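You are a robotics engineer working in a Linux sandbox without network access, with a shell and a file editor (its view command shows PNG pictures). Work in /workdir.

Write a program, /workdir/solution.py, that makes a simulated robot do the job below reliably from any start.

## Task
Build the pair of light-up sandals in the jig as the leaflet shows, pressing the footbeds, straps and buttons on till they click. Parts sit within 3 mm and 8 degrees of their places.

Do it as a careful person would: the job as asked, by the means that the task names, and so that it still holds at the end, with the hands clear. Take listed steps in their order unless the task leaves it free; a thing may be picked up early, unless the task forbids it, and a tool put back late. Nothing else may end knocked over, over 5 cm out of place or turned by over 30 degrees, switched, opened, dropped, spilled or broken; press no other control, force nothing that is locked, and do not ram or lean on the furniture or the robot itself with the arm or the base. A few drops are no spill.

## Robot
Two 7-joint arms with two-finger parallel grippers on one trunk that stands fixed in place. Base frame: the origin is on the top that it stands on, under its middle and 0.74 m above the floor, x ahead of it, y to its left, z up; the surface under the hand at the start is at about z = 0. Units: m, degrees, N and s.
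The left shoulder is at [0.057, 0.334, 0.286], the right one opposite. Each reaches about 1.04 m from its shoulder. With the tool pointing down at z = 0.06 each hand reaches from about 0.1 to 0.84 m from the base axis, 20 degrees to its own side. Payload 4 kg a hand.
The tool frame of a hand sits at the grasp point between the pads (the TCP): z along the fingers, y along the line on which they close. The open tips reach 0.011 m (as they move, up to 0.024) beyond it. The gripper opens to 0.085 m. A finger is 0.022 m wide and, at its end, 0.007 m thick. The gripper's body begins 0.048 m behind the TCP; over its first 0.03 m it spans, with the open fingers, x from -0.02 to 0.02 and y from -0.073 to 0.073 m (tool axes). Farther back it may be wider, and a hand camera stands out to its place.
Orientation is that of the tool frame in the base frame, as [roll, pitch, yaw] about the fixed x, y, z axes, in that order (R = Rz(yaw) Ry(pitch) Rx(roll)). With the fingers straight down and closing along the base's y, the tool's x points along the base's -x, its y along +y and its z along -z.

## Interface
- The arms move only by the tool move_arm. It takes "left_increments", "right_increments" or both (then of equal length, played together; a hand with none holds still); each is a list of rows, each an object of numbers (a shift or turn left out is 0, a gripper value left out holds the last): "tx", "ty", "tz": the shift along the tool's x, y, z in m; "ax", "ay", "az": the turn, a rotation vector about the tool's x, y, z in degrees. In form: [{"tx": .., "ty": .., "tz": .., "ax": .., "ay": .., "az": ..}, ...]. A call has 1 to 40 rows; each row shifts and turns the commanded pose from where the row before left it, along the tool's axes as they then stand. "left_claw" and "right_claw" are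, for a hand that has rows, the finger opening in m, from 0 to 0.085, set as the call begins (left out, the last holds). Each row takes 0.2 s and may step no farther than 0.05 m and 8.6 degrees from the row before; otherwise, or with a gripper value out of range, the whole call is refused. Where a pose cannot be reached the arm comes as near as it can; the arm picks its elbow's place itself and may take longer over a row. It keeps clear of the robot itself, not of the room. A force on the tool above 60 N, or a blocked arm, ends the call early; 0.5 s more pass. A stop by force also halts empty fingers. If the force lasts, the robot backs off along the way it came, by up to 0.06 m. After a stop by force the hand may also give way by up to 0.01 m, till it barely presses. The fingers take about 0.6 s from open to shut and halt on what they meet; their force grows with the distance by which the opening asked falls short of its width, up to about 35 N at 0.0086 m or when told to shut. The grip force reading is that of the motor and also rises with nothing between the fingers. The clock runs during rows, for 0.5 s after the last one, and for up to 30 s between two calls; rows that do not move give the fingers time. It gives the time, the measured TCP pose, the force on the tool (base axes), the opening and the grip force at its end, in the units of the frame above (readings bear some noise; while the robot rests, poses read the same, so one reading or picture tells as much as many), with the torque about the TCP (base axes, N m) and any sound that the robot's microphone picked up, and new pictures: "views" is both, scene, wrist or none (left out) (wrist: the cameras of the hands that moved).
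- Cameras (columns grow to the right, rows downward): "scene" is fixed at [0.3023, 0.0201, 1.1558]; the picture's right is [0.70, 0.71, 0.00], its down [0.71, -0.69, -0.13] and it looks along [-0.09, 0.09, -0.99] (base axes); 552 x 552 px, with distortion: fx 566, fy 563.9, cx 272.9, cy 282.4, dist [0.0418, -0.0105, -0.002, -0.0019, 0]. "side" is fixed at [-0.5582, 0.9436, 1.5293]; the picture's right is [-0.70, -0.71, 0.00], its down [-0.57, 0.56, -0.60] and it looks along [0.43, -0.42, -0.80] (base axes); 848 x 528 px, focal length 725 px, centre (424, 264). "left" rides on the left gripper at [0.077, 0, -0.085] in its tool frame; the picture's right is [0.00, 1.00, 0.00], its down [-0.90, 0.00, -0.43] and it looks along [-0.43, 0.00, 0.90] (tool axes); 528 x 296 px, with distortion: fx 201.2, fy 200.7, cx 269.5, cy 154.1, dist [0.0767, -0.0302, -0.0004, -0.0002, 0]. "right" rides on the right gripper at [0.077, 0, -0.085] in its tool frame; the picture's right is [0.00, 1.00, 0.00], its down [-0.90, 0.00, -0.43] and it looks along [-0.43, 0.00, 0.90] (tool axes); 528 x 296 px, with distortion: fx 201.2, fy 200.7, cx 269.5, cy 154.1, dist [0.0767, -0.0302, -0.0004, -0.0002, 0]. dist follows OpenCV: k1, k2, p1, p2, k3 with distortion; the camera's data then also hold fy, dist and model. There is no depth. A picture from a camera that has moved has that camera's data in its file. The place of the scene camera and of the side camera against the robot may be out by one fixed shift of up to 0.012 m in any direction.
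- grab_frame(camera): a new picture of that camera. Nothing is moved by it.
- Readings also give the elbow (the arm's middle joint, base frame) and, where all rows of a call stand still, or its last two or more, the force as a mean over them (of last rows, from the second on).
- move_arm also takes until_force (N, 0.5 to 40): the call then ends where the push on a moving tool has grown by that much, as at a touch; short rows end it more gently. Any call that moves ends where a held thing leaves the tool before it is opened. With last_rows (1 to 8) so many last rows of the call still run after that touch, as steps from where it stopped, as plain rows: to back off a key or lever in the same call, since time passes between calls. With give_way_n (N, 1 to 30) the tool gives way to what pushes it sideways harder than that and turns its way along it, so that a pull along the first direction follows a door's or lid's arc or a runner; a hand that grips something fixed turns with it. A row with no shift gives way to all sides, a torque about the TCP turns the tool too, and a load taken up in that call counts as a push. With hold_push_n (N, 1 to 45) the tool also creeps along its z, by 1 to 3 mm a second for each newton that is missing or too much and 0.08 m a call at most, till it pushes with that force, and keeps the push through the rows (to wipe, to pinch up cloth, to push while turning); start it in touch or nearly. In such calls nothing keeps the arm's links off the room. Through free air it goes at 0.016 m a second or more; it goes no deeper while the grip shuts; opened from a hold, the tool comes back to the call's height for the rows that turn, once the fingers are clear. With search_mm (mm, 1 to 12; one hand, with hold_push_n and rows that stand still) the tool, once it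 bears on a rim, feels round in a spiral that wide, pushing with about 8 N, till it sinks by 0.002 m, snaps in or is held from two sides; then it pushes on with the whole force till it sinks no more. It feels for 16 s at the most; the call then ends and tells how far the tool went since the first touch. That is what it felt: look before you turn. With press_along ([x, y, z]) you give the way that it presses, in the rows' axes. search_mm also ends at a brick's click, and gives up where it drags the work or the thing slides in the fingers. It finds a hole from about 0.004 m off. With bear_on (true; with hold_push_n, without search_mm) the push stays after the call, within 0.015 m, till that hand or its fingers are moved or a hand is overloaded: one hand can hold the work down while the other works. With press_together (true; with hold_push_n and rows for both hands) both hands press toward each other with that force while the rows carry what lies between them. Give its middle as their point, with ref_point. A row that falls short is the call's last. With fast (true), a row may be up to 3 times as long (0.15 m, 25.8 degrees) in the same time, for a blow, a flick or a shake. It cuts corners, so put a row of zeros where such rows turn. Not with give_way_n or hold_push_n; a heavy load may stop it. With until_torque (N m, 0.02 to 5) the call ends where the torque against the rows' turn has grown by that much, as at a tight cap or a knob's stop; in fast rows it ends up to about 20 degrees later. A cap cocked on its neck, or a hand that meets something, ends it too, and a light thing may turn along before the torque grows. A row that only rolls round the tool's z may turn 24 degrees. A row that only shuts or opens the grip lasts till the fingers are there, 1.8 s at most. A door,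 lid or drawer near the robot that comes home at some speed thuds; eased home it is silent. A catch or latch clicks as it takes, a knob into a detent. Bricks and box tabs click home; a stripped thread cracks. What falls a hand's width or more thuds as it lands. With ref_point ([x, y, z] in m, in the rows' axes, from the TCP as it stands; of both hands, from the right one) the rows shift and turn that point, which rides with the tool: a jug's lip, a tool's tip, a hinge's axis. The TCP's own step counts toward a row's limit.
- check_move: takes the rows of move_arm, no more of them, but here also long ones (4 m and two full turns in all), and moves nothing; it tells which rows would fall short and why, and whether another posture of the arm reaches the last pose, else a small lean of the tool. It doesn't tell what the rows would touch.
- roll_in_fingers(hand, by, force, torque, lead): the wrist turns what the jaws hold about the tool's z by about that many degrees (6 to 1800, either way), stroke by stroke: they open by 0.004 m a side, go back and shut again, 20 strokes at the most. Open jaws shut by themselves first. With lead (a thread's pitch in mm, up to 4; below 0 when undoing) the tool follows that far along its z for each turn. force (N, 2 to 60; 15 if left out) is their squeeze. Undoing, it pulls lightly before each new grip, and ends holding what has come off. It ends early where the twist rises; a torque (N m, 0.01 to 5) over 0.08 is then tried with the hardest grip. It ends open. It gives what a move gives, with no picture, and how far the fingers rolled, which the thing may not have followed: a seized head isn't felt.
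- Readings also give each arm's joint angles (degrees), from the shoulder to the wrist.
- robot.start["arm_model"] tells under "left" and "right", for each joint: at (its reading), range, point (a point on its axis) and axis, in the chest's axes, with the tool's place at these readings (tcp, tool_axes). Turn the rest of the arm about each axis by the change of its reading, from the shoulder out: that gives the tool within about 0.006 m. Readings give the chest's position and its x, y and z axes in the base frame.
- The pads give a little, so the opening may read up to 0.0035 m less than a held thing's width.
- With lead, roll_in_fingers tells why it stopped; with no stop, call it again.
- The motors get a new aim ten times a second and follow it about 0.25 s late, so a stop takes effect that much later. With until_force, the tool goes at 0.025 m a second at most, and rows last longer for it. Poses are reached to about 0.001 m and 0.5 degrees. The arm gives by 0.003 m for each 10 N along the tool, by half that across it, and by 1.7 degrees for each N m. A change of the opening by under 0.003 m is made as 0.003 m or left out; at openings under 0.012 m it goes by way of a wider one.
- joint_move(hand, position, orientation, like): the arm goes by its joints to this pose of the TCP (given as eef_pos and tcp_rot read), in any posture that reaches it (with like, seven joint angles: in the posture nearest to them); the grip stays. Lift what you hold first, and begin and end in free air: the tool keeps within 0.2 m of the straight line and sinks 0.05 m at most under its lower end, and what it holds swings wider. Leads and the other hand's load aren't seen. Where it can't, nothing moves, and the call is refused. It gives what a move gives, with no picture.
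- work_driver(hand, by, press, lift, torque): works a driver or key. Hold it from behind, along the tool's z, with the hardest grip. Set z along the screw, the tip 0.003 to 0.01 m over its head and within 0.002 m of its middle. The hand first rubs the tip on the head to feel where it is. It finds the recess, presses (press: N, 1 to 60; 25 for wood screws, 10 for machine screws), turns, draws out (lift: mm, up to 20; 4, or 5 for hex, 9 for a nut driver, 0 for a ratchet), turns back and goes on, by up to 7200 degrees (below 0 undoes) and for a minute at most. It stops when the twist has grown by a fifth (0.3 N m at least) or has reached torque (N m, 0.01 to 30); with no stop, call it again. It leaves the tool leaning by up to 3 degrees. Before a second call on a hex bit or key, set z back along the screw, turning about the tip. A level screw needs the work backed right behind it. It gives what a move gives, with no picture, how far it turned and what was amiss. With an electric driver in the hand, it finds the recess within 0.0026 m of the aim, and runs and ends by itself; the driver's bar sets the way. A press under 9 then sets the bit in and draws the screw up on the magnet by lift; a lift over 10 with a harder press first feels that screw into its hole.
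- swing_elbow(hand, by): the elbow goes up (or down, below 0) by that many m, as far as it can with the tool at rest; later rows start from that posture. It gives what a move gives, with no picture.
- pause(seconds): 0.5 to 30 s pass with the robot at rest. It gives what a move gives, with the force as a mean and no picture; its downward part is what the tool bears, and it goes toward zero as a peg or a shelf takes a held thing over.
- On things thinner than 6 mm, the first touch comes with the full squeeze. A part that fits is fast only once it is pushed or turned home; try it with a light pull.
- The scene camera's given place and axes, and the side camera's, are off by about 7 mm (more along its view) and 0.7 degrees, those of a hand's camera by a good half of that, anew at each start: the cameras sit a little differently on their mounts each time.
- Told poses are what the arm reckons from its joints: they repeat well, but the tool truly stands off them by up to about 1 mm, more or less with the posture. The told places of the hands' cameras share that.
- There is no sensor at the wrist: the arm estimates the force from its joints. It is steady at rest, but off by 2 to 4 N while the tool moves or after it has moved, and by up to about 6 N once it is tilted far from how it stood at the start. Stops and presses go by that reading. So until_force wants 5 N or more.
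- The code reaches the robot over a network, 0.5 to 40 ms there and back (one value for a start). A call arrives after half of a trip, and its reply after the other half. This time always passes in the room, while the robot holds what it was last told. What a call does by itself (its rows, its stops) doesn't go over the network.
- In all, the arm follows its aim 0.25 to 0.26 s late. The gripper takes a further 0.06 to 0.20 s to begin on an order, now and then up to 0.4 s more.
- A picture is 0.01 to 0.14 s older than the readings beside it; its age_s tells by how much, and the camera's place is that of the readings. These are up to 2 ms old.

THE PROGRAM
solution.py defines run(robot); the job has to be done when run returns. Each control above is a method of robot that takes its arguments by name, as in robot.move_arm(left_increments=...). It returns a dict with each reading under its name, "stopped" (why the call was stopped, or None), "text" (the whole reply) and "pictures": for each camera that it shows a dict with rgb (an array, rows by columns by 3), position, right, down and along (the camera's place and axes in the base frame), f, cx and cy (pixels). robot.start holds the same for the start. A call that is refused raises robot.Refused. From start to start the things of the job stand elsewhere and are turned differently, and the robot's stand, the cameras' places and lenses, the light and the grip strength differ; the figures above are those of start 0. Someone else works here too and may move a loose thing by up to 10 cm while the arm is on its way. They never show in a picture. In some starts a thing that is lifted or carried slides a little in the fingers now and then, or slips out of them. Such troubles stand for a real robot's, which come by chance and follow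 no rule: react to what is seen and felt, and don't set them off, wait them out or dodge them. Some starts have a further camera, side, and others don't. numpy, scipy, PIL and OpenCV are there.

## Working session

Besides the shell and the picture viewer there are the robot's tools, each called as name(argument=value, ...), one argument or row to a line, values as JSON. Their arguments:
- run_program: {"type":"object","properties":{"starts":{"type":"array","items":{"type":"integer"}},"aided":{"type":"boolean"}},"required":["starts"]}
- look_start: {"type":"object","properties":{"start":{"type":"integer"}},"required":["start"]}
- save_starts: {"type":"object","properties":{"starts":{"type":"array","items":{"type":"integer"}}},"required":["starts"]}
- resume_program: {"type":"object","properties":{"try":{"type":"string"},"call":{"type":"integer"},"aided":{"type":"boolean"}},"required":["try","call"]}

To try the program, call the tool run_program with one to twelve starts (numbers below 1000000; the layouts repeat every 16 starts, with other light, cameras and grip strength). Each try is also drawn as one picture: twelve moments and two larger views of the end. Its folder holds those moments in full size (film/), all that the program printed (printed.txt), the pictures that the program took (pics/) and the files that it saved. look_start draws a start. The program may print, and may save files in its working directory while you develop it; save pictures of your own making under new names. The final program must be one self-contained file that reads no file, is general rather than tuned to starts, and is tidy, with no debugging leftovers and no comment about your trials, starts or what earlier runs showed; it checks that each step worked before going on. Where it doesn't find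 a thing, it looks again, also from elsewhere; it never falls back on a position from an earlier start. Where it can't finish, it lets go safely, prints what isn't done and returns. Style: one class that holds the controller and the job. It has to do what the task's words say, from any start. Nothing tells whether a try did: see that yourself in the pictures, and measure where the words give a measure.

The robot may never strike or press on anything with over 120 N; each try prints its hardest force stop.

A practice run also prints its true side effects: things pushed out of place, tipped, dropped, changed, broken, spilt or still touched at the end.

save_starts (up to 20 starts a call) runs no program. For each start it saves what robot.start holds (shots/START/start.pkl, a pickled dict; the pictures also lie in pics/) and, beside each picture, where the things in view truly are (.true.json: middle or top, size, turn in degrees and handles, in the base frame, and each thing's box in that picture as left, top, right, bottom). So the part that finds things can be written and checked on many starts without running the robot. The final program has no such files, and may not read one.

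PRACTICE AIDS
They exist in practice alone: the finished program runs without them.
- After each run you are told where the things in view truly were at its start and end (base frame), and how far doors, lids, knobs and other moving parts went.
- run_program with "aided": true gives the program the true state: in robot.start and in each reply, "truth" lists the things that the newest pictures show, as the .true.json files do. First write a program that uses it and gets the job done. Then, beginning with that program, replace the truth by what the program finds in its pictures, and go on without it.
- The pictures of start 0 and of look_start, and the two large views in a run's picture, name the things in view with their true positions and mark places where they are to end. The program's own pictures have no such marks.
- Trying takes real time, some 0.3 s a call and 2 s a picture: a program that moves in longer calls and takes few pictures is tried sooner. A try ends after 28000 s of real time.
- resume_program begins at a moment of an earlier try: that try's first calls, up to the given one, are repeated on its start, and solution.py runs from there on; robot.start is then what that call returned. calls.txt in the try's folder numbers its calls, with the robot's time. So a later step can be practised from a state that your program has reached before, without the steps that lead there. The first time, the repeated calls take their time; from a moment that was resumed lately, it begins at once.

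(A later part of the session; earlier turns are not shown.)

```bash
cd /workdir && cat src/1_head* src/2_class*
```

```text
"""Builds the pair of light-up sandals in the jig, in the order of the leaflet.

Poses are 4x4 matrices in metres; the parts' models are written in millimetres. The jig's and the
parts' frames have x to the wearer's right, y toward the toes and z up from their underside.
"""
import itertools
import math

import cv2
import numpy as np
from scipy.interpolate import CubicSpline
from scipy.spatial import cKDTree
from scipy.spatial.transform import Rotation

SIDES = ("left", "right")
X, Y, Z = np.eye(3)
STEPS = ("{} outsole", "light module", "arch shank", "ball cushion", "{} footbed", "toe strap", "instep strap",
         "heel strap", "round button", "flower button")
OPEN = 0.085
STIFFNESS = 2500.0  # N/m along the tool
PAD_STIFFNESS = 25000.0
TRAVEL_FLOOR = 0.105  # above everything on the bench and in the jig
LIFT = 0.11
MARGIN = 0.003  # between each open finger and the part
SQUEEZE = 0.011  # by which the opening asked for falls short of the part
LEANS = (-38, 56)  # how far the hand can lean with its finger tips at the bench
CAMERA = np.array([[0.0, -0.9028, -0.43, 0.0768], [1.0, 0.0, 0.0, 0.0], [0.0, -0.43, 0.9028, -0.0845], [0, 0, 0, 1]])

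# Hue and half its range in degrees, least saturation.
PAINTS = {"red": (2, 9, 0.5), "orange": (17, 14, 0.55), "yellow": (46, 11, 0.5), "green": (124, 22, 0.35),
          "teal": (181, 16, 0.45), "blue": (232, 26, 0.3), "pink": (339, 14, 0.3), "brown": (31, 9, 0.4)}
LABELS = ["none", "dark", "light", "hidden", *PAINTS]
HIDDEN = LABELS.index("hidden")
TINTS = np.float32([0 * Z, Z, 0 * Z, 0 * Z] + [(math.cos(math.radians(hue)), math.sin(math.radians(hue)), 0)
                                               for hue, _, _ in PAINTS.values()])
# The range of hues and the least saturation by which parts are first noticed, and the score that they must reach.
FAMILIES = {"brown": (23, 40, 0.33, 0.55), "warm": (205, 27, 0.27, 0.38), "yellow": (38, 70, 0.35, 0.4),
            "green": (95, 155, 0.2, 0.3), "teal": (165, 200, 0.35, 0.5), "dark": (0, 0, 0, 0.62)}

SOLE = np.array([
    (3.0, -87.7), (15.2, -83.9), (25.2, -75.1), (30.5, -63.1), (31.3, -50.3), (31.0, -38.1), (30.6, -26.1),
    (31.8, -12.6), (32.3, 0.2), (33.9, 12.1), (38.3, 25.8), (38.9, 39.0), (39.0, 51.2), (35.9, 63.3), (28.2, 73.7),
    (18.0, 81.0), (6.3, 85.6), (-6.0, 87.6), (-18.5, 87.4), (-29.9, 81.8), (-36.7, 70.2), (-39.1, 56.7), (-39.2, 44.2),
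    (-39.0, 30.7), (-36.9, 20.0), (-32.9, 7.3), (-32.4, -8.0), (-29.8, -20.1), (-27.7, -30.7), (-30.8, -41.9),
    (-31.4, -54.1), (-29.7, -66.9), (-21.7, -79.1), (-9.8, -86.3), (3.0, -87.7)])
NEST_X = {"left": -53.36, "right": 53.36}
NEST_FLOOR, JIG_TOP, JIG_HALF = 10.6, 15.0, (113.0, 108.0)
SOLE_TOP, BED_FLOOR = 17.9, 14.0
LEAFLET_TILT = 60


# ---------------------------------------------------------------- geometry

def turn(axis, degrees):
    return Rotation.from_rotvec(np.multiply.outer(np.radians(degrees), axis)).as_matrix()


def frame(place=(0, 0, 0), rot=None, yaw=0.0):
    pose = np.eye(4)
    pose[:3, :3], pose[:3, 3] = turn(Z, yaw) if rot is None else rot, place
    return pose


def nudge(delta):
    return frame(delta[:3], Rotation.from_rotvec(delta[3:]).as_matrix())


def twist(pose):
    return np.r_[pose[:3, 3], Rotation.from_matrix(pose[:3, :3]).as_rotvec()]


def inv(pose):
    return np.linalg.inv(pose)


def raised(pose, by):
    return frame(by * Z) @ pose


def carry(pose, points):
    return points @ pose[:3, :3].T + pose[:3, 3]


def twins(kind, pose):
    """All the poses in which a part of this kind lies as it does in the given one."""
    return [pose @ frame(yaw=yaw) for yaw in range(0, 360, kind["period"])]


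def heading(pose):
    return math.degrees(math.atan2(pose[1, 0], pose[0, 0]))


def down(yaw, lean=0.0):
    """Tool pointing down with its camera looking along yaw; leaning forward lifts the camera."""
    return turn(Z, yaw) @ np.diag([-1.0, 1.0, -1.0]) @ turn(Y, lean)


def wrap(degrees, period=360.0):
    return (degrees + period / 2) % period - period / 2


def length(v):
    return np.linalg.norm(v, axis=-1)


def unit(v):
    return v / np.maximum(length(v), 1e-12)[..., None]


def segment_distance(points, a, b):
    t = np.clip(((points - a) * np.subtract(b, a)).sum(-1) / (np.subtract(b, a) ** 2).sum(-1), 0, 1)
    return length(points - a - t[..., None] * np.subtract(b, a))


def best_of(results):
    return max(results, key=lambda result: result[0])


def middle_of(image):
    moments = cv2.moments(image)
    return np.array([moments["m10"], moments["m01"]]) / moments["m00"]


def tip_reach(opening):
    """How far the finger tips stand beyond the TCP at this opening."""
    return np.sqrt(0.0575 ** 2 - (opening / 2 - 0.0055) ** 2) - 0.0333


def tip_height(tool, width):
    """Height of the lowest point of the round finger tips as they straddle something of this width."""
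    corners = itertools.product((-0.0063, 0.0063), np.multiply((-1, 1), width / 2 + MARGIN + 0.008), [tip_reach(width)])
    return carry(tool, np.array(list(corners)) - 0.0047 * Z)[:, 2].min() - 0.0047


def upright_lean(grip):
    """The lean of the hand at which a part in this grip stands upright."""
    return math.degrees(math.atan2(grip[0, 2], -grip[2, 2]))


def on_bench(pose):
    return pose[2, 2] > 0.9999 and abs(pose[2, 3]) < 0.001


# ---------------------------------------------------------------- models

def circle(radius, count=24):
    angle = np.arange(count) * 2 * np.pi / count
    return np.c_[np.cos(angle), np.sin(angle)] * np.reshape(radius, (-1, 1))


def oblong(width, depth, corner=0.0):
    """Counter-clockwise outline of a rectangle with round corners."""
    angle = np.radians(np.add.outer([0, 90, 180, 270], [0, 30, 60, 90] if corner else [45]).ravel())
    signs = np.repeat([[1, 1], [-1, 1], [-1, -1], [1, -1]], len(angle) // 4, axis=0)
    return signs * (np.array([width, depth]) / 2 - corner) + corner * np.c_[np.cos(angle), np.sin(angle)]


def grown(outline, by):
    sides = unit(np.roll(outline, -1, 0) - outline)
    along = unit(sides + np.roll(sides, 1, 0))
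    return outline + by * np.c_[along[:, 1], -along[:, 0]] / (along * sides).sum(1, keepdims=True)


def level(outline, z):
    return np.c_[outline, np.full(len(outline), z)]


def skin(rings, labels):
    """Faces between successive counter-clockwise rings; labels is broadcast over (ring, corner)."""
    rings = np.array(rings)
    turned = np.roll(rings, -1, axis=1)
    quads = np.stack([rings[:-1], turned[:-1], turned[1:], rings[1:]], 2)
    codes = np.vectorize(LABELS.index)(np.broadcast_to(labels, quads.shape[:2]))
    return quads.reshape(-1, 4, 3), codes.ravel()


def prism(outline, low, high, label, bevel=0.0, spine=None):
    """Upright prism; its ends are fanned out from the spine, by default from the middle."""
    spine = np.tile(outline.mean(0), (len(outline), 1)) if spine is None else spine
    rings = [level(spine, low), level(outline, low), level(outline, high - bevel)]
    rings += [level(grown(outline, -bevel), high)] if bevel else []
    return skin(rings + [level(spine, high)], label)


def shape(solids, rims=()):
    """A model: solids with labelled faces, and rims that have the darker side on their left."""
    quads, labels = (np.concatenate(column) for column in zip(*solids))
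    keys = [tuple(corner) for corner in np.round(quads.reshape(-1, 3) * 1000).astype(int)]
    ends = [keys[i - i % 4 + (i + 1) % 4] for i in range(len(keys))]
    owner = {pair: i // 4 for i, pair in enumerate(zip(keys, ends))}
    twins = np.array([owner.get(pair, i // 4) for i, pair in enumerate(zip(ends, keys))]).reshape(-1, 4)
    lines = np.concatenate([np.stack([rim, np.roll(rim, -1, 0)], 1) for rim in rims] + [np.zeros((0, 2, 3))])
    edges = np.concatenate([np.stack([quads, np.roll(quads, -1, 1)], 2).reshape(-1, 2, 3), lines])
    dots = (edges[:, :1] + np.linspace(0, 1, 12)[:, None] * np.diff(edges, axis=1)).reshape(-1, 3)
    dots = dots[np.unique(np.round(dots / 2.5), axis=0, return_index=True)[1]]
    return dict(quads=quads / 1000, labels=labels, twins=twins, rims=lines / 1000, dots=dots / 1000)


def squashed(model, grip, share):
    """The model as it looks in this grip when the fingers have squeezed it to a share of its width."""
    squeeze = inv(grip) @ np.diag([1, share, 1, 1]) @ grip
    return dict(model, **{key: carry(squeeze, model[key]) for key in ("quads", "rims", "dots")})


def sole_outline(side, by=0.0):
    points = CubicSpline(np.arange(len(SOLE)), SOLE, bc_type="periodic")(np.arange(0, len(SOLE) - 1, 0.5))
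    points = grown(points, by)
    return points if side == "right" else points[::-1] * [-1, 1]


def sole_spine(outline):
    return np.c_[np.zeros(len(outline)), outline[:, 1].clip(-55, 50)]


def jig_shape():
    solids = []
    for side, x in NEST_X.items():
        rim = sole_outline(side, 0.64)
        rings = [level(grown(rim, 8), JIG_TOP), level(rim, JIG_TOP), level(rim, NEST_FLOOR),
                 level(sole_spine(rim), NEST_FLOOR)]
        solids.append(skin(np.array(rings) + [x, 0, 0], [["dark"], ["dark"], ["light"]]))
    plate = np.stack(np.meshgrid(np.linspace(-1, 1, 60), np.linspace(-1, 1, 60)), -1).reshape(-1, 2)
    plate = level(plate[abs(plate).max(1) > 0.9] * JIG_HALF, JIG_TOP)
    lugs = [level(circle(11) + [x, -95], 10) for x in (-124, 124)]
    return dict(shape(solids), dots=np.vstack([plate, *lugs]) / 1000,
                plate=shape([prism(oblong(*np.multiply(JIG_HALF, 2), 6), 0, JIG_TOP, "dark")]))


def outsole_shape(side, filled=0):
    """The outsole's rims; the first `filled` of the light's, shank's and cushion's pockets are left out."""
    pockets = [oblong(21.4, 28.4, 3) + [0, -56.6], oblong(13.3, 39.4, 3) + [0, -11.1], circle(17.77, 32) + [0, 41.5]]
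    slots = [oblong(13.6, 4.6) + [0, -83.2]]
    for x, y, span in ((34.14, 39.4, 17.6), (27.1, -3.0, 17.6), (26.7, -53.6, 13.6)):
        slots += [oblong(4.6, span) + [sign * x, y] for sign in (-1, 1)]
    rims = [level(pocket, BED_FLOOR) for pocket in pockets[filled:]] + [level(slot, SOLE_TOP) for slot in slots]
    outline = sole_outline(side)
    return shape([prism(outline, 0, BED_FLOOR - 0.5, "hidden", spine=sole_spine(outline))],
                 rims + [level(outline[::-1], SOLE_TOP)])


def footbed_shape(side):
    outline = sole_outline(side, -9.45)
    return shape([prism(outline, 0, 9.65, "teal", 0.8, sole_spine(outline))])


def bow(half_span, foot, knee, crown, power):
    """Points and outward normals of an arch on two straight legs, from its right foot to its left."""
    angle = np.linspace(0, np.pi, 19)
    x, rise = np.sign(np.cos(angle)) * abs(np.cos(angle)) ** power, abs(np.sin(angle)) ** power
    points = np.vstack([[half_span, foot], np.c_[half_span * x, knee + (crown - knee) * rise], [-half_span, foot]])
    along = unit(np.gradient(points, axis=0))
    along[:2], along[-2:] = (0, 1), (0, -1)
    return points, np.c_[along[:, 1], -along[:, 0]]


def band(path, outward, wide, widths, bead, body, trim):
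    """A strap along a path, with a piping of radius `bead` on both edges."""
    angle = np.radians([-40, 0, 45, 90, 135, 180, 220])
    rings = []
    for point, out, width in zip(path, outward, widths):
        half = np.c_[bead * np.cos(angle), width / 2 - bead + bead * np.sin(angle)]
        half[[0, -1], 0] = 1.62, -1.62
        section = np.vstack([half, -half])
        rings.append(point + section[:, :1] * out + section[:, 1:] * wide)
    return skin([np.tile(path[0], (14, 1)), *rings, np.tile(path[-1], (14, 1))], ([trim] * 6 + [body]) * 2)


def arch_shape(half_span, crown, boss, stud, body, trim):
    points, outward = bow(half_span, 10.2, 17.2, crown, 0.85)
    widths = 19.2 + 4.7 * (points[:, 1] - 10.2) / (crown - 10.2)
    return shape([band(np.insert(points, 1, 0, 1), np.insert(outward, 1, 0, 1), Y, widths, 1.9, body, trim),
                  prism(circle(7.5, 16), crown, boss, body), prism(circle(3.05, 16), boss, stud, "light", 1.0),
                  *(prism(oblong(3.2, 15.9) + [x, 0], 0, 10.2, body) for x in (-half_span, half_span))])


def heel_shape():
    points, outward = bow(26.72, -18.8, -10.1, 17.0, 1.0)
    legs = [oblong(3.2, 12.1) + [x, 12.75] for x in (-26.72, 26.72)] + [oblong(12.1, 3.2) + [0, -17]]
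    return shape([band(level(-points, 37.6), level(outward, 0), Z, np.full(len(points), 20.2), 1.1, "orange", "blue"),
                  *(prism(leg, 0, 29.5, "orange") for leg in legs)])


def light_shape():
    marks = [circle(6.5), oblong(9, 3.4) + [0, 10.1], oblong(9, 3.4) - [0, 10.1]]
    return shape([prism(oblong(20, 27, 3.1), 0, 8.55, "green", 0.7), prism(circle(6.5), 8.55, 8.7, "light")],
                 [level(mark[::-1], 8.7) for mark in marks])


def flower_shape():
    angle = np.radians(wrap(np.arange(48) * 7.5, 60))
    petals = circle(6.35 * np.cos(angle) + np.sqrt(4.66 ** 2 - (6.35 * np.sin(angle)) ** 2), 48)
    return shape([prism(petals, 5.3, 9.5, "yellow"), prism(circle(7.5), 0, 5.3, "yellow"),
                  prism(circle(3.5), 9.5, 10, "light")])


def leaflet_print():
    """How dark the leaflet's print is, against its mean, in squares of 5 mm from its lower left corner."""
    sheet = np.zeros((60, 84), np.float32)
    for row, column in itertools.product(range(3), range(4)):
        ink = 1.6 if (row, column) in ((2, 0), (0, 2), (0, 3)) else 1
        cv2.ellipse(sheet, (11 + 21 * column, round(7.6 + 17.6 * row)), (8, 5), 0, 0, 360, ink, -1)
    sheet[2:15, 67:81], sheet[54:58, 2:62] = 1.6, 0.6
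    return sheet - sheet.mean()


def finger_shape(opening):
    """The two pads in the tool's frame, with the links behind them."""
    half, tip = 500 * opening + 0.35, 1000 * tip_reach(opening) - 0.9
    solids = []
    for sign in (-1, 1):
        inner, outer = sorted([sign * half, sign * (half + 7.7)])
        quads, labels = prism(oblong(21.9, 37, 4.7) + [0, tip - 18.5], inner, outer, "dark")
        solids += [(quads[..., [0, 2, 1]] * [1, -1, 1], labels),
                   prism(oblong(28, 40) + [0, sign * (half + 20)], -70, tip - 33, "hidden"),
                   prism(oblong(18, 14) + [0, sign * (half + 12)], -40, tip - 14, "hidden")]
    return shape(solids)


def part_kinds():
    """What the program knows of each kind of part, by name.

    seat: its (y, z) on the outsole. entry, inside: how far above its seat it first meets the sandal, and is surely
    past the rim. period: the turn after which it looks the same. grip: (x, y, z) of the finger tips while fitting it,
    its width there, and whether they close along its x. handles: likewise, the middles of the faces by which it can
    be fetched. force: how hard it is pushed home in the grip. top: for a part that clicks, (y, z) and opening of the
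    finger tips to press on it."""
    def kind(model, family, seat, heights, period, grips, force=0, **more):
        grips = [(np.array(grip[:3]) / 1000, grip[3] / 1000, grip[4]) for grip in grips]
        paints = [LABELS[label] for label in set(model["labels"]) if LABELS[label] in PAINTS]
        return dict(more, model=model, family=family, seat=np.array([0, *seat]) / 1000, entry=heights[0] / 1000,
                    inside=heights[1] / 1000, period=period, force=force, grip=grips[0], handles=grips[1:], paints=paints)

    def slab(outline, height, paint, bevel):
        return shape([prism(outline, 0, height, paint, bevel)])

    kinds = {
        "light module": kind(light_shape(), "green", (-56.6, 5), (9, 6), 180,
                             [(0, 0, 4, 20, True), (0, 0, 4.3, 20, True), (0, 0, 4.3, 27, False)]),
        "arch shank": kind(slab(oblong(12, 38, 2.7), 8.6, "dark", 1.4), "dark", (-11.1, 5), (9, 6), 180,
                           [(0, 0, 4, 12, True), (0, 0, 4.3, 38, False), *((0, y, 4.3, 12, True) for y in (0, -12, 12))]),
        "ball cushion": kind(slab(circle(17, 32), 8.6, "pink", 1.3), "warm", (41.5, 5), (9, 6), 30,
                             [(0, 0, 4, 34, True), (0, 0, 4.3, 34, True)]),
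        "toe strap": kind(arch_shape(34.15, 41.9, 44.3, 48.6, "orange", "blue"), "warm", (39.4, 7.9), (10, 3), 180,
                          [(0, 0, 31, 23.8, False), (0, 0, 39, 23.8, False), (0, 0, 17, 71.5, True)],
                          26, top=(0, 48.6, 0)),
        "instep strap": kind(arch_shape(27.15, 52.8, 55.4, 59.5, "blue", "orange"), "warm", (-3, 7.9), (10, 3), 180,
                             [(0, 0, 42, 23.8, False), (0, 0, 50, 23.8, False), (0, 0, 19, 57.5, True)],
                             26, top=(0, 59.5, 0)),
        "heel strap": kind(heel_shape(), "warm", (-66.3, 7.9), (10, 3), 360,
                           [(0, 10, 28, 56.7, True), (0, 11, 33, 56.7, True), (0, -16, 37, 5.5, False)],
                           26, top=(4, 47.7, 45)),
        "round button": kind(slab(circle(7.8), 10.4, "red", 0.6), "warm", (-3, 63.3), (4.1, 1.1), 30,
                             [(0, 0, 3, 15.6, True), (0, 0, 5.2, 15.6, True)], 26, top=(0, 10.4, 0), stud="instep strap"),
        "flower button": kind(flower_shape(), "yellow", (39.4, 52.2), (4.3, 1.3), 60,
                              [(0, 0, 3, 20.3, False), (0, 0, 7.4, 20.3, False), (0, 0, 7.4, 22, True)],
                              26, top=(0, 10, 0), stud="toe strap")}
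    for side in SIDES:
        kinds[side + " outsole"] = dict(kind(
            outsole_shape(side), "brown", (0, 0), (JIG_TOP - NEST_FLOOR, 1.4), 360,
            [(0, -3, 8, 65.5, True), (0, -3, 11, 65.5, True), *((x, -11, 16, 25.5, True) for x in (-19.5, 19.5))], 4),
            paints=["brown"])
        kinds[side + " footbed"] = kind(
            footbed_shape(side), "teal", (0, BED_FLOOR), (SOLE_TOP - BED_FLOOR, 0.9), 360,
            [(0, -5, 4.8, 47, True), (0, -5, 4.8, 47, True), (0, 40, 4.8, 59, True), (0, -50, 4.8, 44, True)],
            26, top=(-5, 9.65, 0))
    return {name: dict(kind, name=name) for name, kind in kinds.items()}


class Cobbler:
    def __init__(self, robot):
        self.robot = robot
        self.reading = robot.start
        self.random = np.random.default_rng(0)
        self.held = None
        self.straddle = OPEN
        self.clicked = False
        self.active = None
        self.arms = {hand: self.read_arm(hand) for hand in SIDES}
        self.aim = {hand: self.tool(hand) for hand in SIDES}
        self.resting = {hand: self.balls(hand, self.joints(hand)[None], OPEN) for hand in SIDES}
        self.mount = {hand: inv(self.aim[hand]) @ self.told_camera(robot.start["pictures"][hand]) for hand in SIDES}
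        self.kinds = part_kinds()
        self.jig_model = jig_shape()
        self.jig = None
        self.leaflet = None
        self.loose = []
        self.sandals = {side: {} for side in SIDES}
        self.cells = np.array([(x, y, 0) for x in np.arange(-0.6, 0.61, 0.03) for y in np.arange(-0.33, 0.31, 0.03)])
        self.unseen = np.where((abs(self.cells[:, 0]) < 0.58) & (abs(self.cells[:, 1]) < 0.26), 1.0, 0.1)
        self.interest = np.ones(len(self.cells))
        self.last_place = None
        self.fallen = False
        self.shunned = []
```

```bash
cd /workdir && cat src/3_motion.py src/4_vision.py
```

```text
    # ------------------------------------------------------------ kinematics

    def read_arm(self, hand):
        model = self.robot.start["arm_model"][hand]
        chest = np.array(self.robot.start["chest position"])
        arm = dict(at=np.radians(model["at"]), range=np.radians(model["range"]), point=model["point"] + chest,
                   axis=unit(np.array(model["axis"])), tool=frame(model["tcp"] + chest, self.tool(hand)[:3, :3]))
        arm["range"][2] = -1.4, 1.4  # beyond this the shoulder passes its singular posture
        joints, axes, tool = (v[0] for v in self.chain(arm, np.zeros((1, 7))))
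        return dict(arm, upright=tool[:3, :3], sign=np.sign([axes[i, 2 - i % 2] for i in range(7)]),
                    shoulder=np.array([*joints[0, :2], joints[1, 2]]),
                    links=np.diff([*joints[[1, 3, 5], 2], tool[2, 3]]))

    @staticmethod
    def chain(arm, q):
        """Places and axes of the joints, and the tool's pose, for many postures."""
        moved, points, axes = np.tile(np.eye(4), (len(q), 1, 1)), [], []
        for i, (point, axis) in enumerate(zip(arm["point"], arm["axis"])):
            points.append(moved[:, :3, :3] @ point + moved[:, :3, 3])
            axes.append(moved[:, :3, :3] @ axis)
            moved[:, :3, :3] = moved[:, :3, :3] @ turn(axis, np.degrees(q[:, i] - arm["at"][i]))
            moved[:, :3, 3] = points[-1] - moved[:, :3, :3] @ point
        return np.stack(points, 1), np.stack(axes, 1), moved @ arm["tool"]

    def postures(self, hand, tools, swivel, branch):
        """Joint angles for many tool poses, each with its elbow swivel and shoulder branch, and which exist."""
        def zyz(m, sign):
            return (np.arctan2(sign * m[:, 1, 2], sign * m[:, 0, 2]), sign * np.arccos(np.clip(m[:, 2, 2], -1, 1)),
                    np.arctan2(sign * m[:, 2, 1], -sign * m[:, 2, 0]))

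        arm = self.arms[hand]
        upper, fore, wrist = arm["links"]
        span = tools[:, :3, 3] - wrist * tools[:, :3, 2] - arm["shoulder"]
        for _ in range(3):
            out, far = unit(span), np.clip(length(span), 0.15, upper + fore - 0.004)[:, None]
            ahead = (upper ** 2 - fore ** 2 + far ** 2) / (2 * far)
            above = unit(Z - out[:, 2:] * out)
            side = np.cos(swivel)[:, None] * above + np.sin(swivel)[:, None] * np.cross(out, above)
            first = (ahead * out + np.sqrt(upper ** 2 - ahead ** 2) * side) / upper
            second = (far * out - upper * first) / fore
            hinge = unit(np.cross(first, second))
            frames = [np.stack([np.cross(hinge, link), hinge, link], 2) for link in (first, second)]
            hand_turn = frames[1].transpose(0, 2, 1) @ tools[:, :3, :3] @ arm["upright"].T
            q = arm["sign"] * np.stack([*zyz(frames[0], branch), np.arccos(np.clip((first * second).sum(1), -1, 1)),
                                        *zyz(hand_turn, 1)], 1)
            miss = (tools - self.chain(arm, q)[2])[:, :3, 3]
            span = span + miss
        return q, length(miss) < 0.003

    @staticmethod
    def nimbleness(q):
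        """Roughly how many radians these postures are from one in which the arm loses a direction of motion."""
        shoulder, wrist = np.sin(q[..., 1]), np.sin(q[..., 5])
        return np.minimum.reduce([np.hypot(shoulder, 0.4 * np.cos(q[..., 2])), np.hypot(shoulder, wrist),
                                  np.hypot(wrist, 0.4 * np.cos(q[..., 4]))])

    # ------------------------------------------------------------ clearance

    def balls(self, hand, q, opening):
        """The arm as balls: 6 on the upper arm, 5 on the forearm, then the hand with its camera and load."""
        joints, _, tools = self.chain(self.arms[hand], q)
        share = np.linspace(0, 1, 6)[:, None]
        upper = joints[:, 1:2] * (1 - share) + joints[:, 3:4] * share
        fore = joints[:, 3:4] * (1 - share[1:]) + joints[:, 5:6] * share[1:]
        body = [(0, side * y, z, r) for side in (-1, 1) for y, z, r in ((0.012, -0.045, 0.017), (0.002, -0.011, 0.011))]
        body += [(0, 0, -0.25, 0.042), (0, 0, -0.2, 0.044), (0, 0, -0.15, 0.044), (0, 0, -0.1, 0.04),
                 (0.082, 0, -0.096, 0.022), (0.055, 0, -0.115, 0.02), (-0.04, 0, -0.125, 0.028)]
        for side in (-1, 1):
            body += [(0.05, side * 0.022, -0.165, 0.028), (0, side * 0.05, -0.062, 0.024)]
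        if self.held and self.held["hand"] == hand:
            dots = self.held["kind"]["model"]["dots"]
            body += [(*dot, 0.002) for dot in carry(self.held["grip"], dots[::len(dots) // 16 + 1])]
        body, opening = np.array(body), np.reshape(opening, (-1, 1, 1))
        centres = np.tile(body[:, :3], (len(q), 1, 1))
        centres[:, :4] += np.sign(body[:4, :3]) * Y * opening / 2 + Z * tip_reach(opening)
        centres = centres @ tools[:, :3, :3].transpose(0, 2, 1) + tools[:, None, :3, 3]
        radii = np.r_[0.06, 0.05, 0.047, 0.047, 0.05, 0.062, 0.046, 0.044, 0.04, 0.04, 0.052, body[:, 3]]
        return np.concatenate([upper, fore, centres], 1), radii

    def room_gap(self, points, columns=SIDES):
        """Distance from the walls, the leaflet, the boxes behind it, the camera pole and the arms' columns."""
        across, ahead, z = np.moveaxis(carry(inv(self.jig), points), -1, 0)
        along, behind, _ = np.moveaxis(carry(inv(self.leaflet), points), -1, 0)
        before = carry(frame(rot=turn(X, -LEAFLET_TILT)), np.stack([along, behind, z], -1))[..., 2]
        leaflet = np.maximum.reduce([before - 0.008, abs(along) - 0.222, z - 0.275])
        gaps = [0.615 - across, 0.48 - ahead, leaflet, np.maximum(0.31 - ahead, z - 0.13),
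                segment_distance(points, -0.05 * Z, 0.04 * Z) - 0.05,
                segment_distance(points, (-0.06, 0, 0.09), (0.05, 0, 0.09)) - 0.033,
                segment_distance(points, (0.016, 0, 0.1), (-0.2, 0, 0.9)) - 0.022]
        shoulders = [self.arms[hand]["shoulder"] for hand in columns]
        return np.minimum.reduce(gaps + [segment_distance(points, top * [1, 1, 0], top) - 0.048 for top in shoulders])

    def clearance(self, hand, q, opening, floor):
        """Least distance of each posture from the room, a level floor, itself and the other arm at rest."""
        centres, radii = self.balls(hand, q, opening)
        other = self.other(hand)
        gaps = np.c_[self.room_gap(centres[:, :9], [other]), self.room_gap(centres[:, 9:])]
        others, other_radii = self.resting[other]
        gaps = np.minimum.reduce([gaps, centres[..., 2] - floor,
                                  (length(centres[:, :, None] - others[0]) - other_radii).min(2)])
        own = length(centres[:, 10:, None] - centres[:, None, :3]) - radii[:3]
        gaps[:, 10:] = np.minimum(gaps[:, 10:], own.min(2))
        return (gaps - radii)[:, 1:].min(1)

    def rank(self, hand, paths, opening, floor=-0.05):
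        """For each path of tool poses: its cost, infinite if the arm can't follow it, and the posture to begin in."""
        paths, opening = np.array(paths), np.broadcast_to(opening, len(paths))
        swivels = np.radians([0, -12, 12, -26, 26, -42, 42, -60, 60])
        index, swivel, branch = (v.ravel() for v in np.meshgrid(np.arange(len(paths)), swivels, [1, -1]))
        cost, first, limits = 1.5 * swivel ** 2, None, self.arms[hand]["range"]
        costs, starts = np.full(len(paths), np.inf), np.zeros((len(paths), 7))
        for step in range(paths.shape[1]):
            q, keep = self.postures(hand, paths[index, step], swivel, branch)
            first = q if first is None else first
            slack = np.degrees(np.minimum(q - limits[:, 0], limits[:, 1] - q))
            keep &= (slack.min(1) > 2) & (slack[:, ::2].min(1) > 8) & (abs(q - first).max(1) < 1.2)
            keep &= self.nimbleness(q) > 0.14
            gap = np.zeros(len(q))
            if keep.any():
                gap[keep] = self.clearance(hand, q[keep], opening[index[keep]], floor)
            keep &= gap > 0.006
            if not keep.any():
                return costs, starts
            cost = cost + 0.5 * (6 * np.exp(-gap.clip(0) / 0.01) + np.exp(-slack.min(1).clip(0) / 5)
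                                 + 3 * np.exp(-self.nimbleness(q) / 0.12))
            index, swivel, branch, first, cost = (v[keep] for v in (index, swivel, branch, first, cost))
        cost = cost + 0.05 * abs(first - self.joints(hand)).sum(1)
        order = np.argsort(-cost)
        costs[index[order]], starts[index[order]] = cost[order], first[order]
        return costs, starts

    def route(self, hand, goal, direct):
        """Postures that lead to the goal by straight joint moves through free air, or None."""
        arm, start, opening = self.arms[hand], self.joints(hand), self.opening(hand)
        ends = self.clearance(hand, np.array([start, goal]), opening, TRAVEL_FLOOR - 0.02)

        def free(a, b):
            q = np.linspace(a, b, int(abs(b - a).max() / 0.05) + 3)
            places, need = self.chain(arm, q)[2][:, :3, 3], np.full(len(q), 0.02)
            if (segment_distance(places, places[0], places[-1] + 1e-6).max() > 0.16
                    or places[:, 2].min() < places[[0, -1], 2].min() - 0.035
                    or self.nimbleness(q).min() < min(0.22, self.nimbleness(q[[0, -1]]).min() - 0.01)):
                return False
            for end, gap in zip((start, goal), ends):
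                need = np.minimum(need, gap - 0.004 + 0.02 * abs(q - end)[:, :6].max(1))
            return (self.clearance(hand, q, opening, TRAVEL_FLOOR - 0.02) >= need).all()

        if direct and free(start, goal):
            return [goal]
        spread = np.array([0.5, 0.35, 0.4, 0.35, 0.3, 0.3, 0.6])
        heads, tails = [], []
        for attempt in range(800):
            via = start + self.random.uniform() * (goal - start)
            via = np.clip(via + self.random.normal(0, spread) * min(0.15 + attempt / 100, 1.5),
                          arm["range"][:, 0] + 0.1, arm["range"][:, 1] - 0.1)
            if (self.nimbleness(via) < 0.25 or self.chain(arm, via[None])[2][0, 2, 2] > -0.5
                    or self.clearance(hand, via[None], opening, TRAVEL_FLOOR)[0] < 0.02):
                continue
            head, tail = free(start, via), free(via, goal)
            if head and tail:
                return [via, goal]
            if attempt > 40 and (head or tail):
                for far in (tails if head else heads)[-6:]:
                    if free(via, far):
                        return [via, far, goal] if head else [far, via, goal]
                (heads if head else tails).append(via)
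        return None

    # ------------------------------------------------------------ moving

    @staticmethod
    def other(hand):
        return SIDES[1 - SIDES.index(hand)]

    def tool(self, hand):
        rot = Rotation.from_euler("xyz", self.reading[hand + "_tcp_rot"], degrees=True).as_matrix()
        return frame(self.reading[hand + "_eef_pos"], rot)

    def joints(self, hand):
        return np.radians(self.reading[hand + "_joint angles"])

    def opening(self, hand):
        return min(max(self.reading[hand + "_gripper_width"], 0.0), OPEN)

    def note(self, *words):
        print(f"[{self.reading['time']:.0f} s]", *words)

    def arrive(self, hand, pose):
        """Take in the end of a move to this pose; gives the reason if it was stopped, raises if the load is gone."""
        self.aim[hand] = self.tool(hand) if self.reading["stopped"] else pose
        self.clicked |= any(sound in str(self.reading.get("heard")) for sound in ("snap", "click"))
        if self.held:
            self.feel_load()
        return self.reading["stopped"]

    def travel(self, hand, tool, posture):
        """Go through free air to a tool pose in the given posture; tells whether the arm got there."""
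        if self.active not in (None, hand):
            self.park(self.active)
        self.active = hand
        for attempt in range(2):
            way = self.route(hand, posture, direct=attempt == 0)
            if way is None:
                break
            try:
                for q, pose in zip(way, [*self.chain(self.arms[hand], np.array(way))[2][:-1], tool]):
                    self.reading = self.robot.joint_move(
                        hand=hand, position=pose[:3, 3].tolist(), like=np.degrees(q).tolist(),
                        orientation=Rotation.from_matrix(pose[:3, :3]).as_euler("xyz", degrees=True).tolist())
                    if self.arrive(hand, pose):
                        raise RuntimeError("the arm was stopped on its way: " + self.reading["stopped"])
                return True
            except self.robot.Refused:
                continue
        return False

    def reach(self, hands, paths, extra=0.0, floor=-0.05, openings=None):
        """Travel to the start of the cheapest path that one of the hands can follow; gives hand and path or None."""
        options = []
        for hand, more in zip(hands, np.broadcast_to(extra, (len(hands), len(paths)))):
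            costs, starts = self.rank(hand, paths, self.opening(hand) if openings is None else openings, floor)
            costs = costs + more + 0.4 * (hand != self.active)
            options += [(costs[i], hand, i, starts[i]) for i in np.flatnonzero(np.isfinite(costs))]
        for _, hand, index, posture in sorted(options, key=lambda option: option[0])[:12]:
            if openings is not None and self.clearance(hand, posture[None], self.opening(hand), floor)[0] < 0.01:
                self.move(hand, claw=min(openings[index], self.opening(hand)), rest=3)
            if self.travel(hand, paths[index][0], posture):
                return hand, index
        return None

    def park(self, hand):
        """Hold the hand high in front of its own column, out of the other arm's way."""
        outward = 1 if hand == "left" else 0
        base = self.arms[hand]["shoulder"] * [1, 1, 0]
        spots = [[frame(base + turn(Z, bearing) @ [0.27, 0, height], down(bearing))]
                 for height in (0.6, 0.45) for bearing in (25 * outward, 0, -20, 20)]
        self.reach([hand], spots, extra=np.arange(len(spots)))
        self.resting[hand] = self.balls(hand, self.joints(hand)[None], OPEN)
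        self.active = None

    def play(self, hand, poses, claw=None, **how):
        """Take the commanded pose through these poses, one row each; gives the reason if the call was stopped."""
        rows = []
        for last, pose in zip([self.aim[hand], *poses], poses):
            step = twist(inv(last) @ pose)
            rows.append(dict(zip(("tx", "ty", "tz", "ax", "ay", "az"), [*step[:3], *np.degrees(step[3:])])))
        how[hand + "_increments"] = [{key: float(value) for key, value in row.items()} for row in rows]
        if claw is not None:
            how[hand + "_claw"] = float(np.clip(claw, 0, OPEN))
        self.reading = self.robot.move_arm(**how)
        return self.arrive(hand, poses[-1])

    def move(self, hand, goal=None, step=0.02, rest=0, **how):
        """Take the commanded pose to the goal along a straight line, then stand still for `rest` rows."""
        start = self.aim[hand]
        way = np.zeros(6) if goal is None else twist(inv(start) @ goal)
        count = min(math.ceil(max(length(way[:3]) / step, length(way[3:]) / 0.1, 1)), 40 - rest)
        poses = [start @ nudge(way * (k + 1) / count) for k in range(count)]
        return self.play(hand, poses + poses[-1:] * rest, **how)

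    def lag(self, hand):
        """How far the tool is held up above its commanded pose."""
        return (self.tool(hand) - self.aim[hand])[2, 3]

    def sink(self, hand, goal):
        """Go down to the goal in small steps, steering by the readings; tells whether nothing held the tool up."""
        height = (self.aim[hand] - goal)[2, 3]
        count = max(round(height / 0.0016), 1)
        for _ in range(count):
            miss = twist(inv(self.tool(hand)) @ goal) * [1, 1, 0, 0, 0, 1]
            self.move(hand, raised(self.aim[hand] @ nudge(0.6 * miss.clip(-0.005, 0.005)), -height / count))
            if self.lag(hand) > 0.0019:
                return False
        return True

    # ------------------------------------------------------------ pictures

    @staticmethod
    def told_camera(picture):
        axes = np.array([picture[key] for key in ("right", "down", "along")], float).T
        return frame(picture["position"], Rotation.from_matrix(axes).as_matrix())

    def as_view(self, name, picture):
        rgb = picture["rgb"].astype(np.float32)
        flat = rgb[:int(len(rgb) * 0.6):3, ::3].reshape(-1, 3)
        grey = flat[(np.ptp(flat, axis=1) < 0.25 * flat.max(1)) & (flat.min(1) > 50) & (flat.max(1) < 235)]
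        cast = np.median(grey / grey.mean(1, keepdims=True), axis=0) if len(grey) > 500 else np.ones(3)
        view = dict(name=name, rgb=(rgb / cast).astype(np.float32), hiders=[], camera=self.told_camera(picture),
                    focal=np.array([picture["f"], picture.get("fy", picture["f"])]),
                    centre=np.array([picture["cx"], picture["cy"]]), dist=np.array(picture.get("dist", [0.0] * 5)))
        if name in SIDES:
            tool = self.tool(name)
            view.update(tool=tool, camera=tool @ self.mount[name], hiders=[(finger_shape(self.opening(name)), tool)])
            if self.held and self.held["hand"] == name:
                view["hiders"].append((self.held["model"], tool @ self.held["grip"]))
        return view

    def look(self, camera):
        return self.as_view(camera, self.robot.grab_frame(camera=camera)["pictures"][camera])

    @staticmethod
    def pixels(view, points):
        """Picture coordinates of points given in the camera's frame."""
        x, y = np.moveaxis(points[..., :2] / np.maximum(points[..., 2:], 1e-3), -1, 0)
        k1, k2, p1, p2, _ = view["dist"]
        r2 = np.minimum(x * x + y * y, 2.5)
        gain = 1 + k1 * r2 + k2 * r2 ** 2
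        u = x * gain + 2 * p1 * x * y + p2 * (r2 + 2 * x * x)
        v = y * gain + p1 * (r2 + 2 * y * y) + 2 * p2 * x * y
        return np.stack([u, v], -1) * view["focal"] + view["centre"]

    def project(self, view, points):
        return self.pixels(view, carry(inv(view["camera"]), points))

    def on_level(self, view, spot, z):
        """The point at height z that this spot of the picture shows."""
        ray = np.array([0.0, 0.0, 1.0])
        for _ in range(8):
            ray[:2] += (spot - self.pixels(view, ray)) / view["focal"]
        ray, eye = view["camera"][:3, :3] @ ray, view["camera"][:3, 3]
        return eye + ray * (z - eye[2]) / min(ray[2], -0.05)

    @staticmethod
    def likeness(rgb, paint):
        """From 0 to 1: how well each colour fits the paint."""
        hue, span, least = PAINTS[paint]
        hsv = cv2.cvtColor(rgb.reshape(-1, 1, 3), cv2.COLOR_RGB2HSV).reshape(rgb.shape)
        saturation = hsv[..., 1] * hsv[..., 2] / (hsv[..., 2] + 15)
        return (np.clip(0.5 + (span - abs(wrap(hsv[..., 0] - hue))) / 6, 0, 1)
                * np.clip(0.5 + (saturation - least) / 0.25, 0, 1))

    @staticmethod
    def facing(quads):
        normal = np.cross(quads[:, 2] - quads[:, 0], quads[:, 3] - quads[:, 1])
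        return (normal * quads.mean(1)).sum(1) < -1e-14

    def draw(self, view, things, window=None, zoom=1):
        """Label picture of (model, pose) pairs; window is (left, top, width, height)."""
        left, top, width, height = window or (0, 0, *view["rgb"].shape[1::-1])
        canvas = np.zeros((height * zoom, width * zoom), np.uint8)
        quads = np.concatenate([carry(inv(view["camera"]) @ pose, model["quads"]) for model, pose in things])
        labels = np.concatenate([model["labels"] for model, _ in things])
        shown = np.flatnonzero(self.facing(quads) & (quads[..., 2].min(1) > 0.005))
        corners = (self.pixels(view, quads).clip(-3000, 3000) - [left - 0.5, top - 0.5]) * zoom - 0.5
        corners = np.round(corners * 16).astype(np.int32)
        for i in shown[np.argsort(-length(quads[shown].mean(1)))]:
            cv2.fillConvexPoly(canvas, corners[i], int(labels[i]), shift=4)
        return canvas

    # ------------------------------------------------------------ fitting models to edges

    @staticmethod
    def first_hit(quads, labels, rays):
        """Label and depth of the nearest face along each ray; all in the camera's frame, rays at unit depth."""
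        corners = np.concatenate([quads[:, [0, 1, 2]], quads[:, [0, 2, 3]]])
        solid = abs(np.linalg.det(corners)) > 1e-13
        if not solid.any():
            return np.zeros(len(rays), int), np.full(len(rays), np.inf)
        inverse = inv(corners[solid]).astype(np.float32)
        a, b, c = (rays.astype(np.float32) @ inverse[:, :, k].T for k in range(3))
        nearness = (a + b + c) * ((a >= 0) & (b >= 0) & (c >= 0))
        nearest, most = nearness.argmax(1), nearness.max(1)
        return np.where(most > 0, np.tile(labels, 2)[solid][nearest], 0), 1 / np.maximum(most, 1e-6)

    def outline(self, view, model, pose, others):
        """Points on the edges that the model shows, their directions, and the labels on their two sides.

        The poses of the model and of the others, which may hide it, are in the camera's frame."""
        quads, labels = carry(pose, model["quads"]), model["labels"]
        front = self.facing(quads)
        drawn = (front & (labels != HIDDEN))[:, None] & (~front[model["twins"]]
                                                         | (labels[model["twins"]] < labels[:, None]))
        lines = np.stack([model["quads"], np.roll(model["quads"], -1, 1)], 2)[drawn]
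        lines, solid_count = np.concatenate([lines, model["rims"]]), len(lines)
        ends = carry(pose, lines)
        spans = length(np.diff(self.pixels(view, ends), axis=1)[:, 0]) * (ends[..., 2].min(1) > 0.02)
        marks = np.r_[0, np.cumsum(np.minimum(spans, 400))]
        stations = np.arange(0.7, marks[-1], max(1.5, marks[-1] / 450))
        which = np.searchsorted(marks, stations) - 1
        share = ((stations - marks[which]) / np.diff(marks)[which])[:, None]
        points = lines[which, 0] * (1 - share) + lines[which, 1] * share
        along = unit(lines[which, 1] - lines[which, 0])
        seen, ahead = carry(pose, points), carry(pose, points + 1e-4 * along)
        rays = seen / seen[:, 2:]
        across = np.cross(unit(ahead / ahead[:, 2:] - rays), Z) / view["focal"][0]
        quads, labels = [quads[front]], [labels[front]]
        for other, other_pose in others:
            faces = carry(other_pose, other["quads"])
            quads.append(faces[self.facing(faces)])
            labels.append(np.full(len(quads[-1]), HIDDEN))
        probes = np.concatenate([rays + k * across for k in (0.03, -0.03, 1.6, -1.6)])
        hit, depth = (v.reshape(4, -1) for v in self.first_hit(np.concatenate(quads), np.concatenate(labels), probes))
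        is_rim, covered = which >= solid_count, depth < seen[:, 2] - 0.0007
        keep = ~covered[:2].any(0) & ~(covered & (hit == HIDDEN)).any(0)
        hit[hit == HIDDEN] = 0
        keep &= np.where(is_rim, ~covered.any(0), (hit[0] != hit[1]) & (hit[0] == hit[2]) & (hit[1] == hit[3]))
        at = self.pixels(view, seen)
        keep &= ((at > 3) & (at < np.array(view["rgb"].shape[1::-1]) - 4)).all(1)
        sides = np.where(is_rim, [[LABELS.index("dark")], [0]], hit[:2]).T
        return points[keep], along[keep], sides[keep]

    def match(self, view, model, pose, others, radius):
        """Find the model's edges in the picture, at most radius pixels from where this pose puts them."""
        points, along, sides = self.outline(view, model, pose, others)
        at = self.pixels(view, carry(pose, points))
        tangent = unit(self.pixels(view, carry(pose, points + 1e-4 * along)) - at)
        normal = np.c_[-tangent[:, 1], tangent[:, 0]]
        if not len(points):
            return points, at, normal, 0
        steps = np.arange(-radius - 2, radius + 2.1, 0.5)
        spots = (at[:, None] + steps[:, None] * normal[:, None]).astype(np.float32)
        profile = sum(cv2.remap(view["rgb"], spots + np.float32(k * tangent[:, None]), None, cv2.INTER_CUBIC,
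                                borderMode=cv2.BORDER_REPLICATE) for k in (-0.7, 0, 0.7)).clip(0) / 3
        grey = profile.mean(2)
        shade, tint = np.log(grey + 12), profile - grey[..., None]
        sharpness, chroma = abs(grey[:, 2:] - grey[:, :-2]), length(tint[:, 2:] - tint[:, :-2])
        strength = np.zeros_like(grey[:, 4:-4])
        for code in set(sides.ravel()) - {0}:
            for side, sign in ((0, 1), (1, -1)):
                rows = sides[:, side] == code
                if LABELS[code] not in PAINTS:
                    rows &= sides.max(1) < HIDDEN
                    rise = shade[rows, 5:-3] - shade[rows, 3:-5]
                    strength[rows] = rise * sign * (5 if LABELS[code] == "dark" else -5)
                elif rows.any():
                    fit = self.likeness(profile[rows], LABELS[code])
                    step = np.clip(sign * (fit[:, 1:-7] - fit[:, 7:-1]), 0, 1)
                    strength[rows] = np.maximum(strength[rows], step * chroma[rows, 3:-3] / 25)
                    sharpness[rows] = chroma[rows]
        peaks = np.where(sharpness[:, 3:-3] >= np.maximum(sharpness[:, 2:-4], sharpness[:, 4:-2]), strength, 0)
        best = (np.sqrt(peaks.clip(0)) * np.exp(-0.5 * (steps[4:-4] / radius) ** 2)).argmax(1)
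        rows = np.arange(len(best))
        before, peak, after = (sharpness[rows, best + k] for k in (2, 3, 4))
        offset = steps[best + 4] + 0.25 * (after - before) / np.maximum(2 * peak - before - after, 1e-6)
        found = peaks[rows, best] > 0.25
        return points[found], (at + offset[:, None] * normal)[found], normal[found], len(points)

    def adjust(self, scene, sigma, radii):
        """Parameters at which the scene's edges meet those in the pictures, and the share of its edges that do.

        scene(parameters) lists (view, camera, model, pose, others); sigma is how far each parameter may stray."""
        delta = np.zeros(len(sigma))
        for radius in radii:
            matches = [self.match(view, model, inv(camera) @ pose, [(m, inv(camera) @ p) for m, p in others], radius)
                       for view, camera, model, pose, others in scene(delta)]
            count = sum(len(points) for points, *_ in matches)
            if count < 6:
                return delta, 0.0

            def misses(d):
                return np.concatenate([
                    ((self.pixels(view, carry(inv(camera) @ pose, points)) - at) * normal).sum(1)
                    for (view, camera, _, pose, _), (points, at, normal, _) in zip(scene(d), matches)])

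            now, change = misses(delta), np.zeros(len(sigma))
            slopes = np.stack([(misses(delta + 1e-5 * axis) - now) / 1e-5 for axis in np.eye(len(sigma))], 1)
            for scale in (0.6, 0.4, 0.25, 0.18, 0.18, 0.18):
                weight = 500 * len(matches) / max(count, 40) / (1 + ((now + slopes @ change) / (scale * radius)) ** 2)
                change = -np.linalg.solve((slopes.T * weight) @ slopes + np.diag(sigma ** -2),
                                          (slopes.T * weight) @ now + delta / sigma ** 2)
            delta = delta + change
        return delta, (abs(misses(delta)) < 0.7).sum() / sum(expected for *_, expected in matches)

    def fit(self, view, model, pose, spread, radii=(5, 3, 2), pivot=None, others=()):
        """Pose at which the model meets the picture, and how well it does.

        spread is how far it may shift (mm) and turn (degrees), along and about the axes of the pivot."""
        pivot = frame(pose[:3, 3]) if pivot is None else pivot
        rest, others = inv(pivot) @ pose, [*others, *(hider for hider in view["hiders"] if hider[0] is not model)]
        sigma = np.r_[np.array(spread[:3]) / 1000, np.radians(spread[3:])] + 1e-7
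        delta, quality = self.adjust(lambda d: [(view, view["camera"], model, pivot @ nudge(d) @ rest, others)],
                                     sigma, radii)
        return pivot @ nudge(delta) @ rest, quality
```

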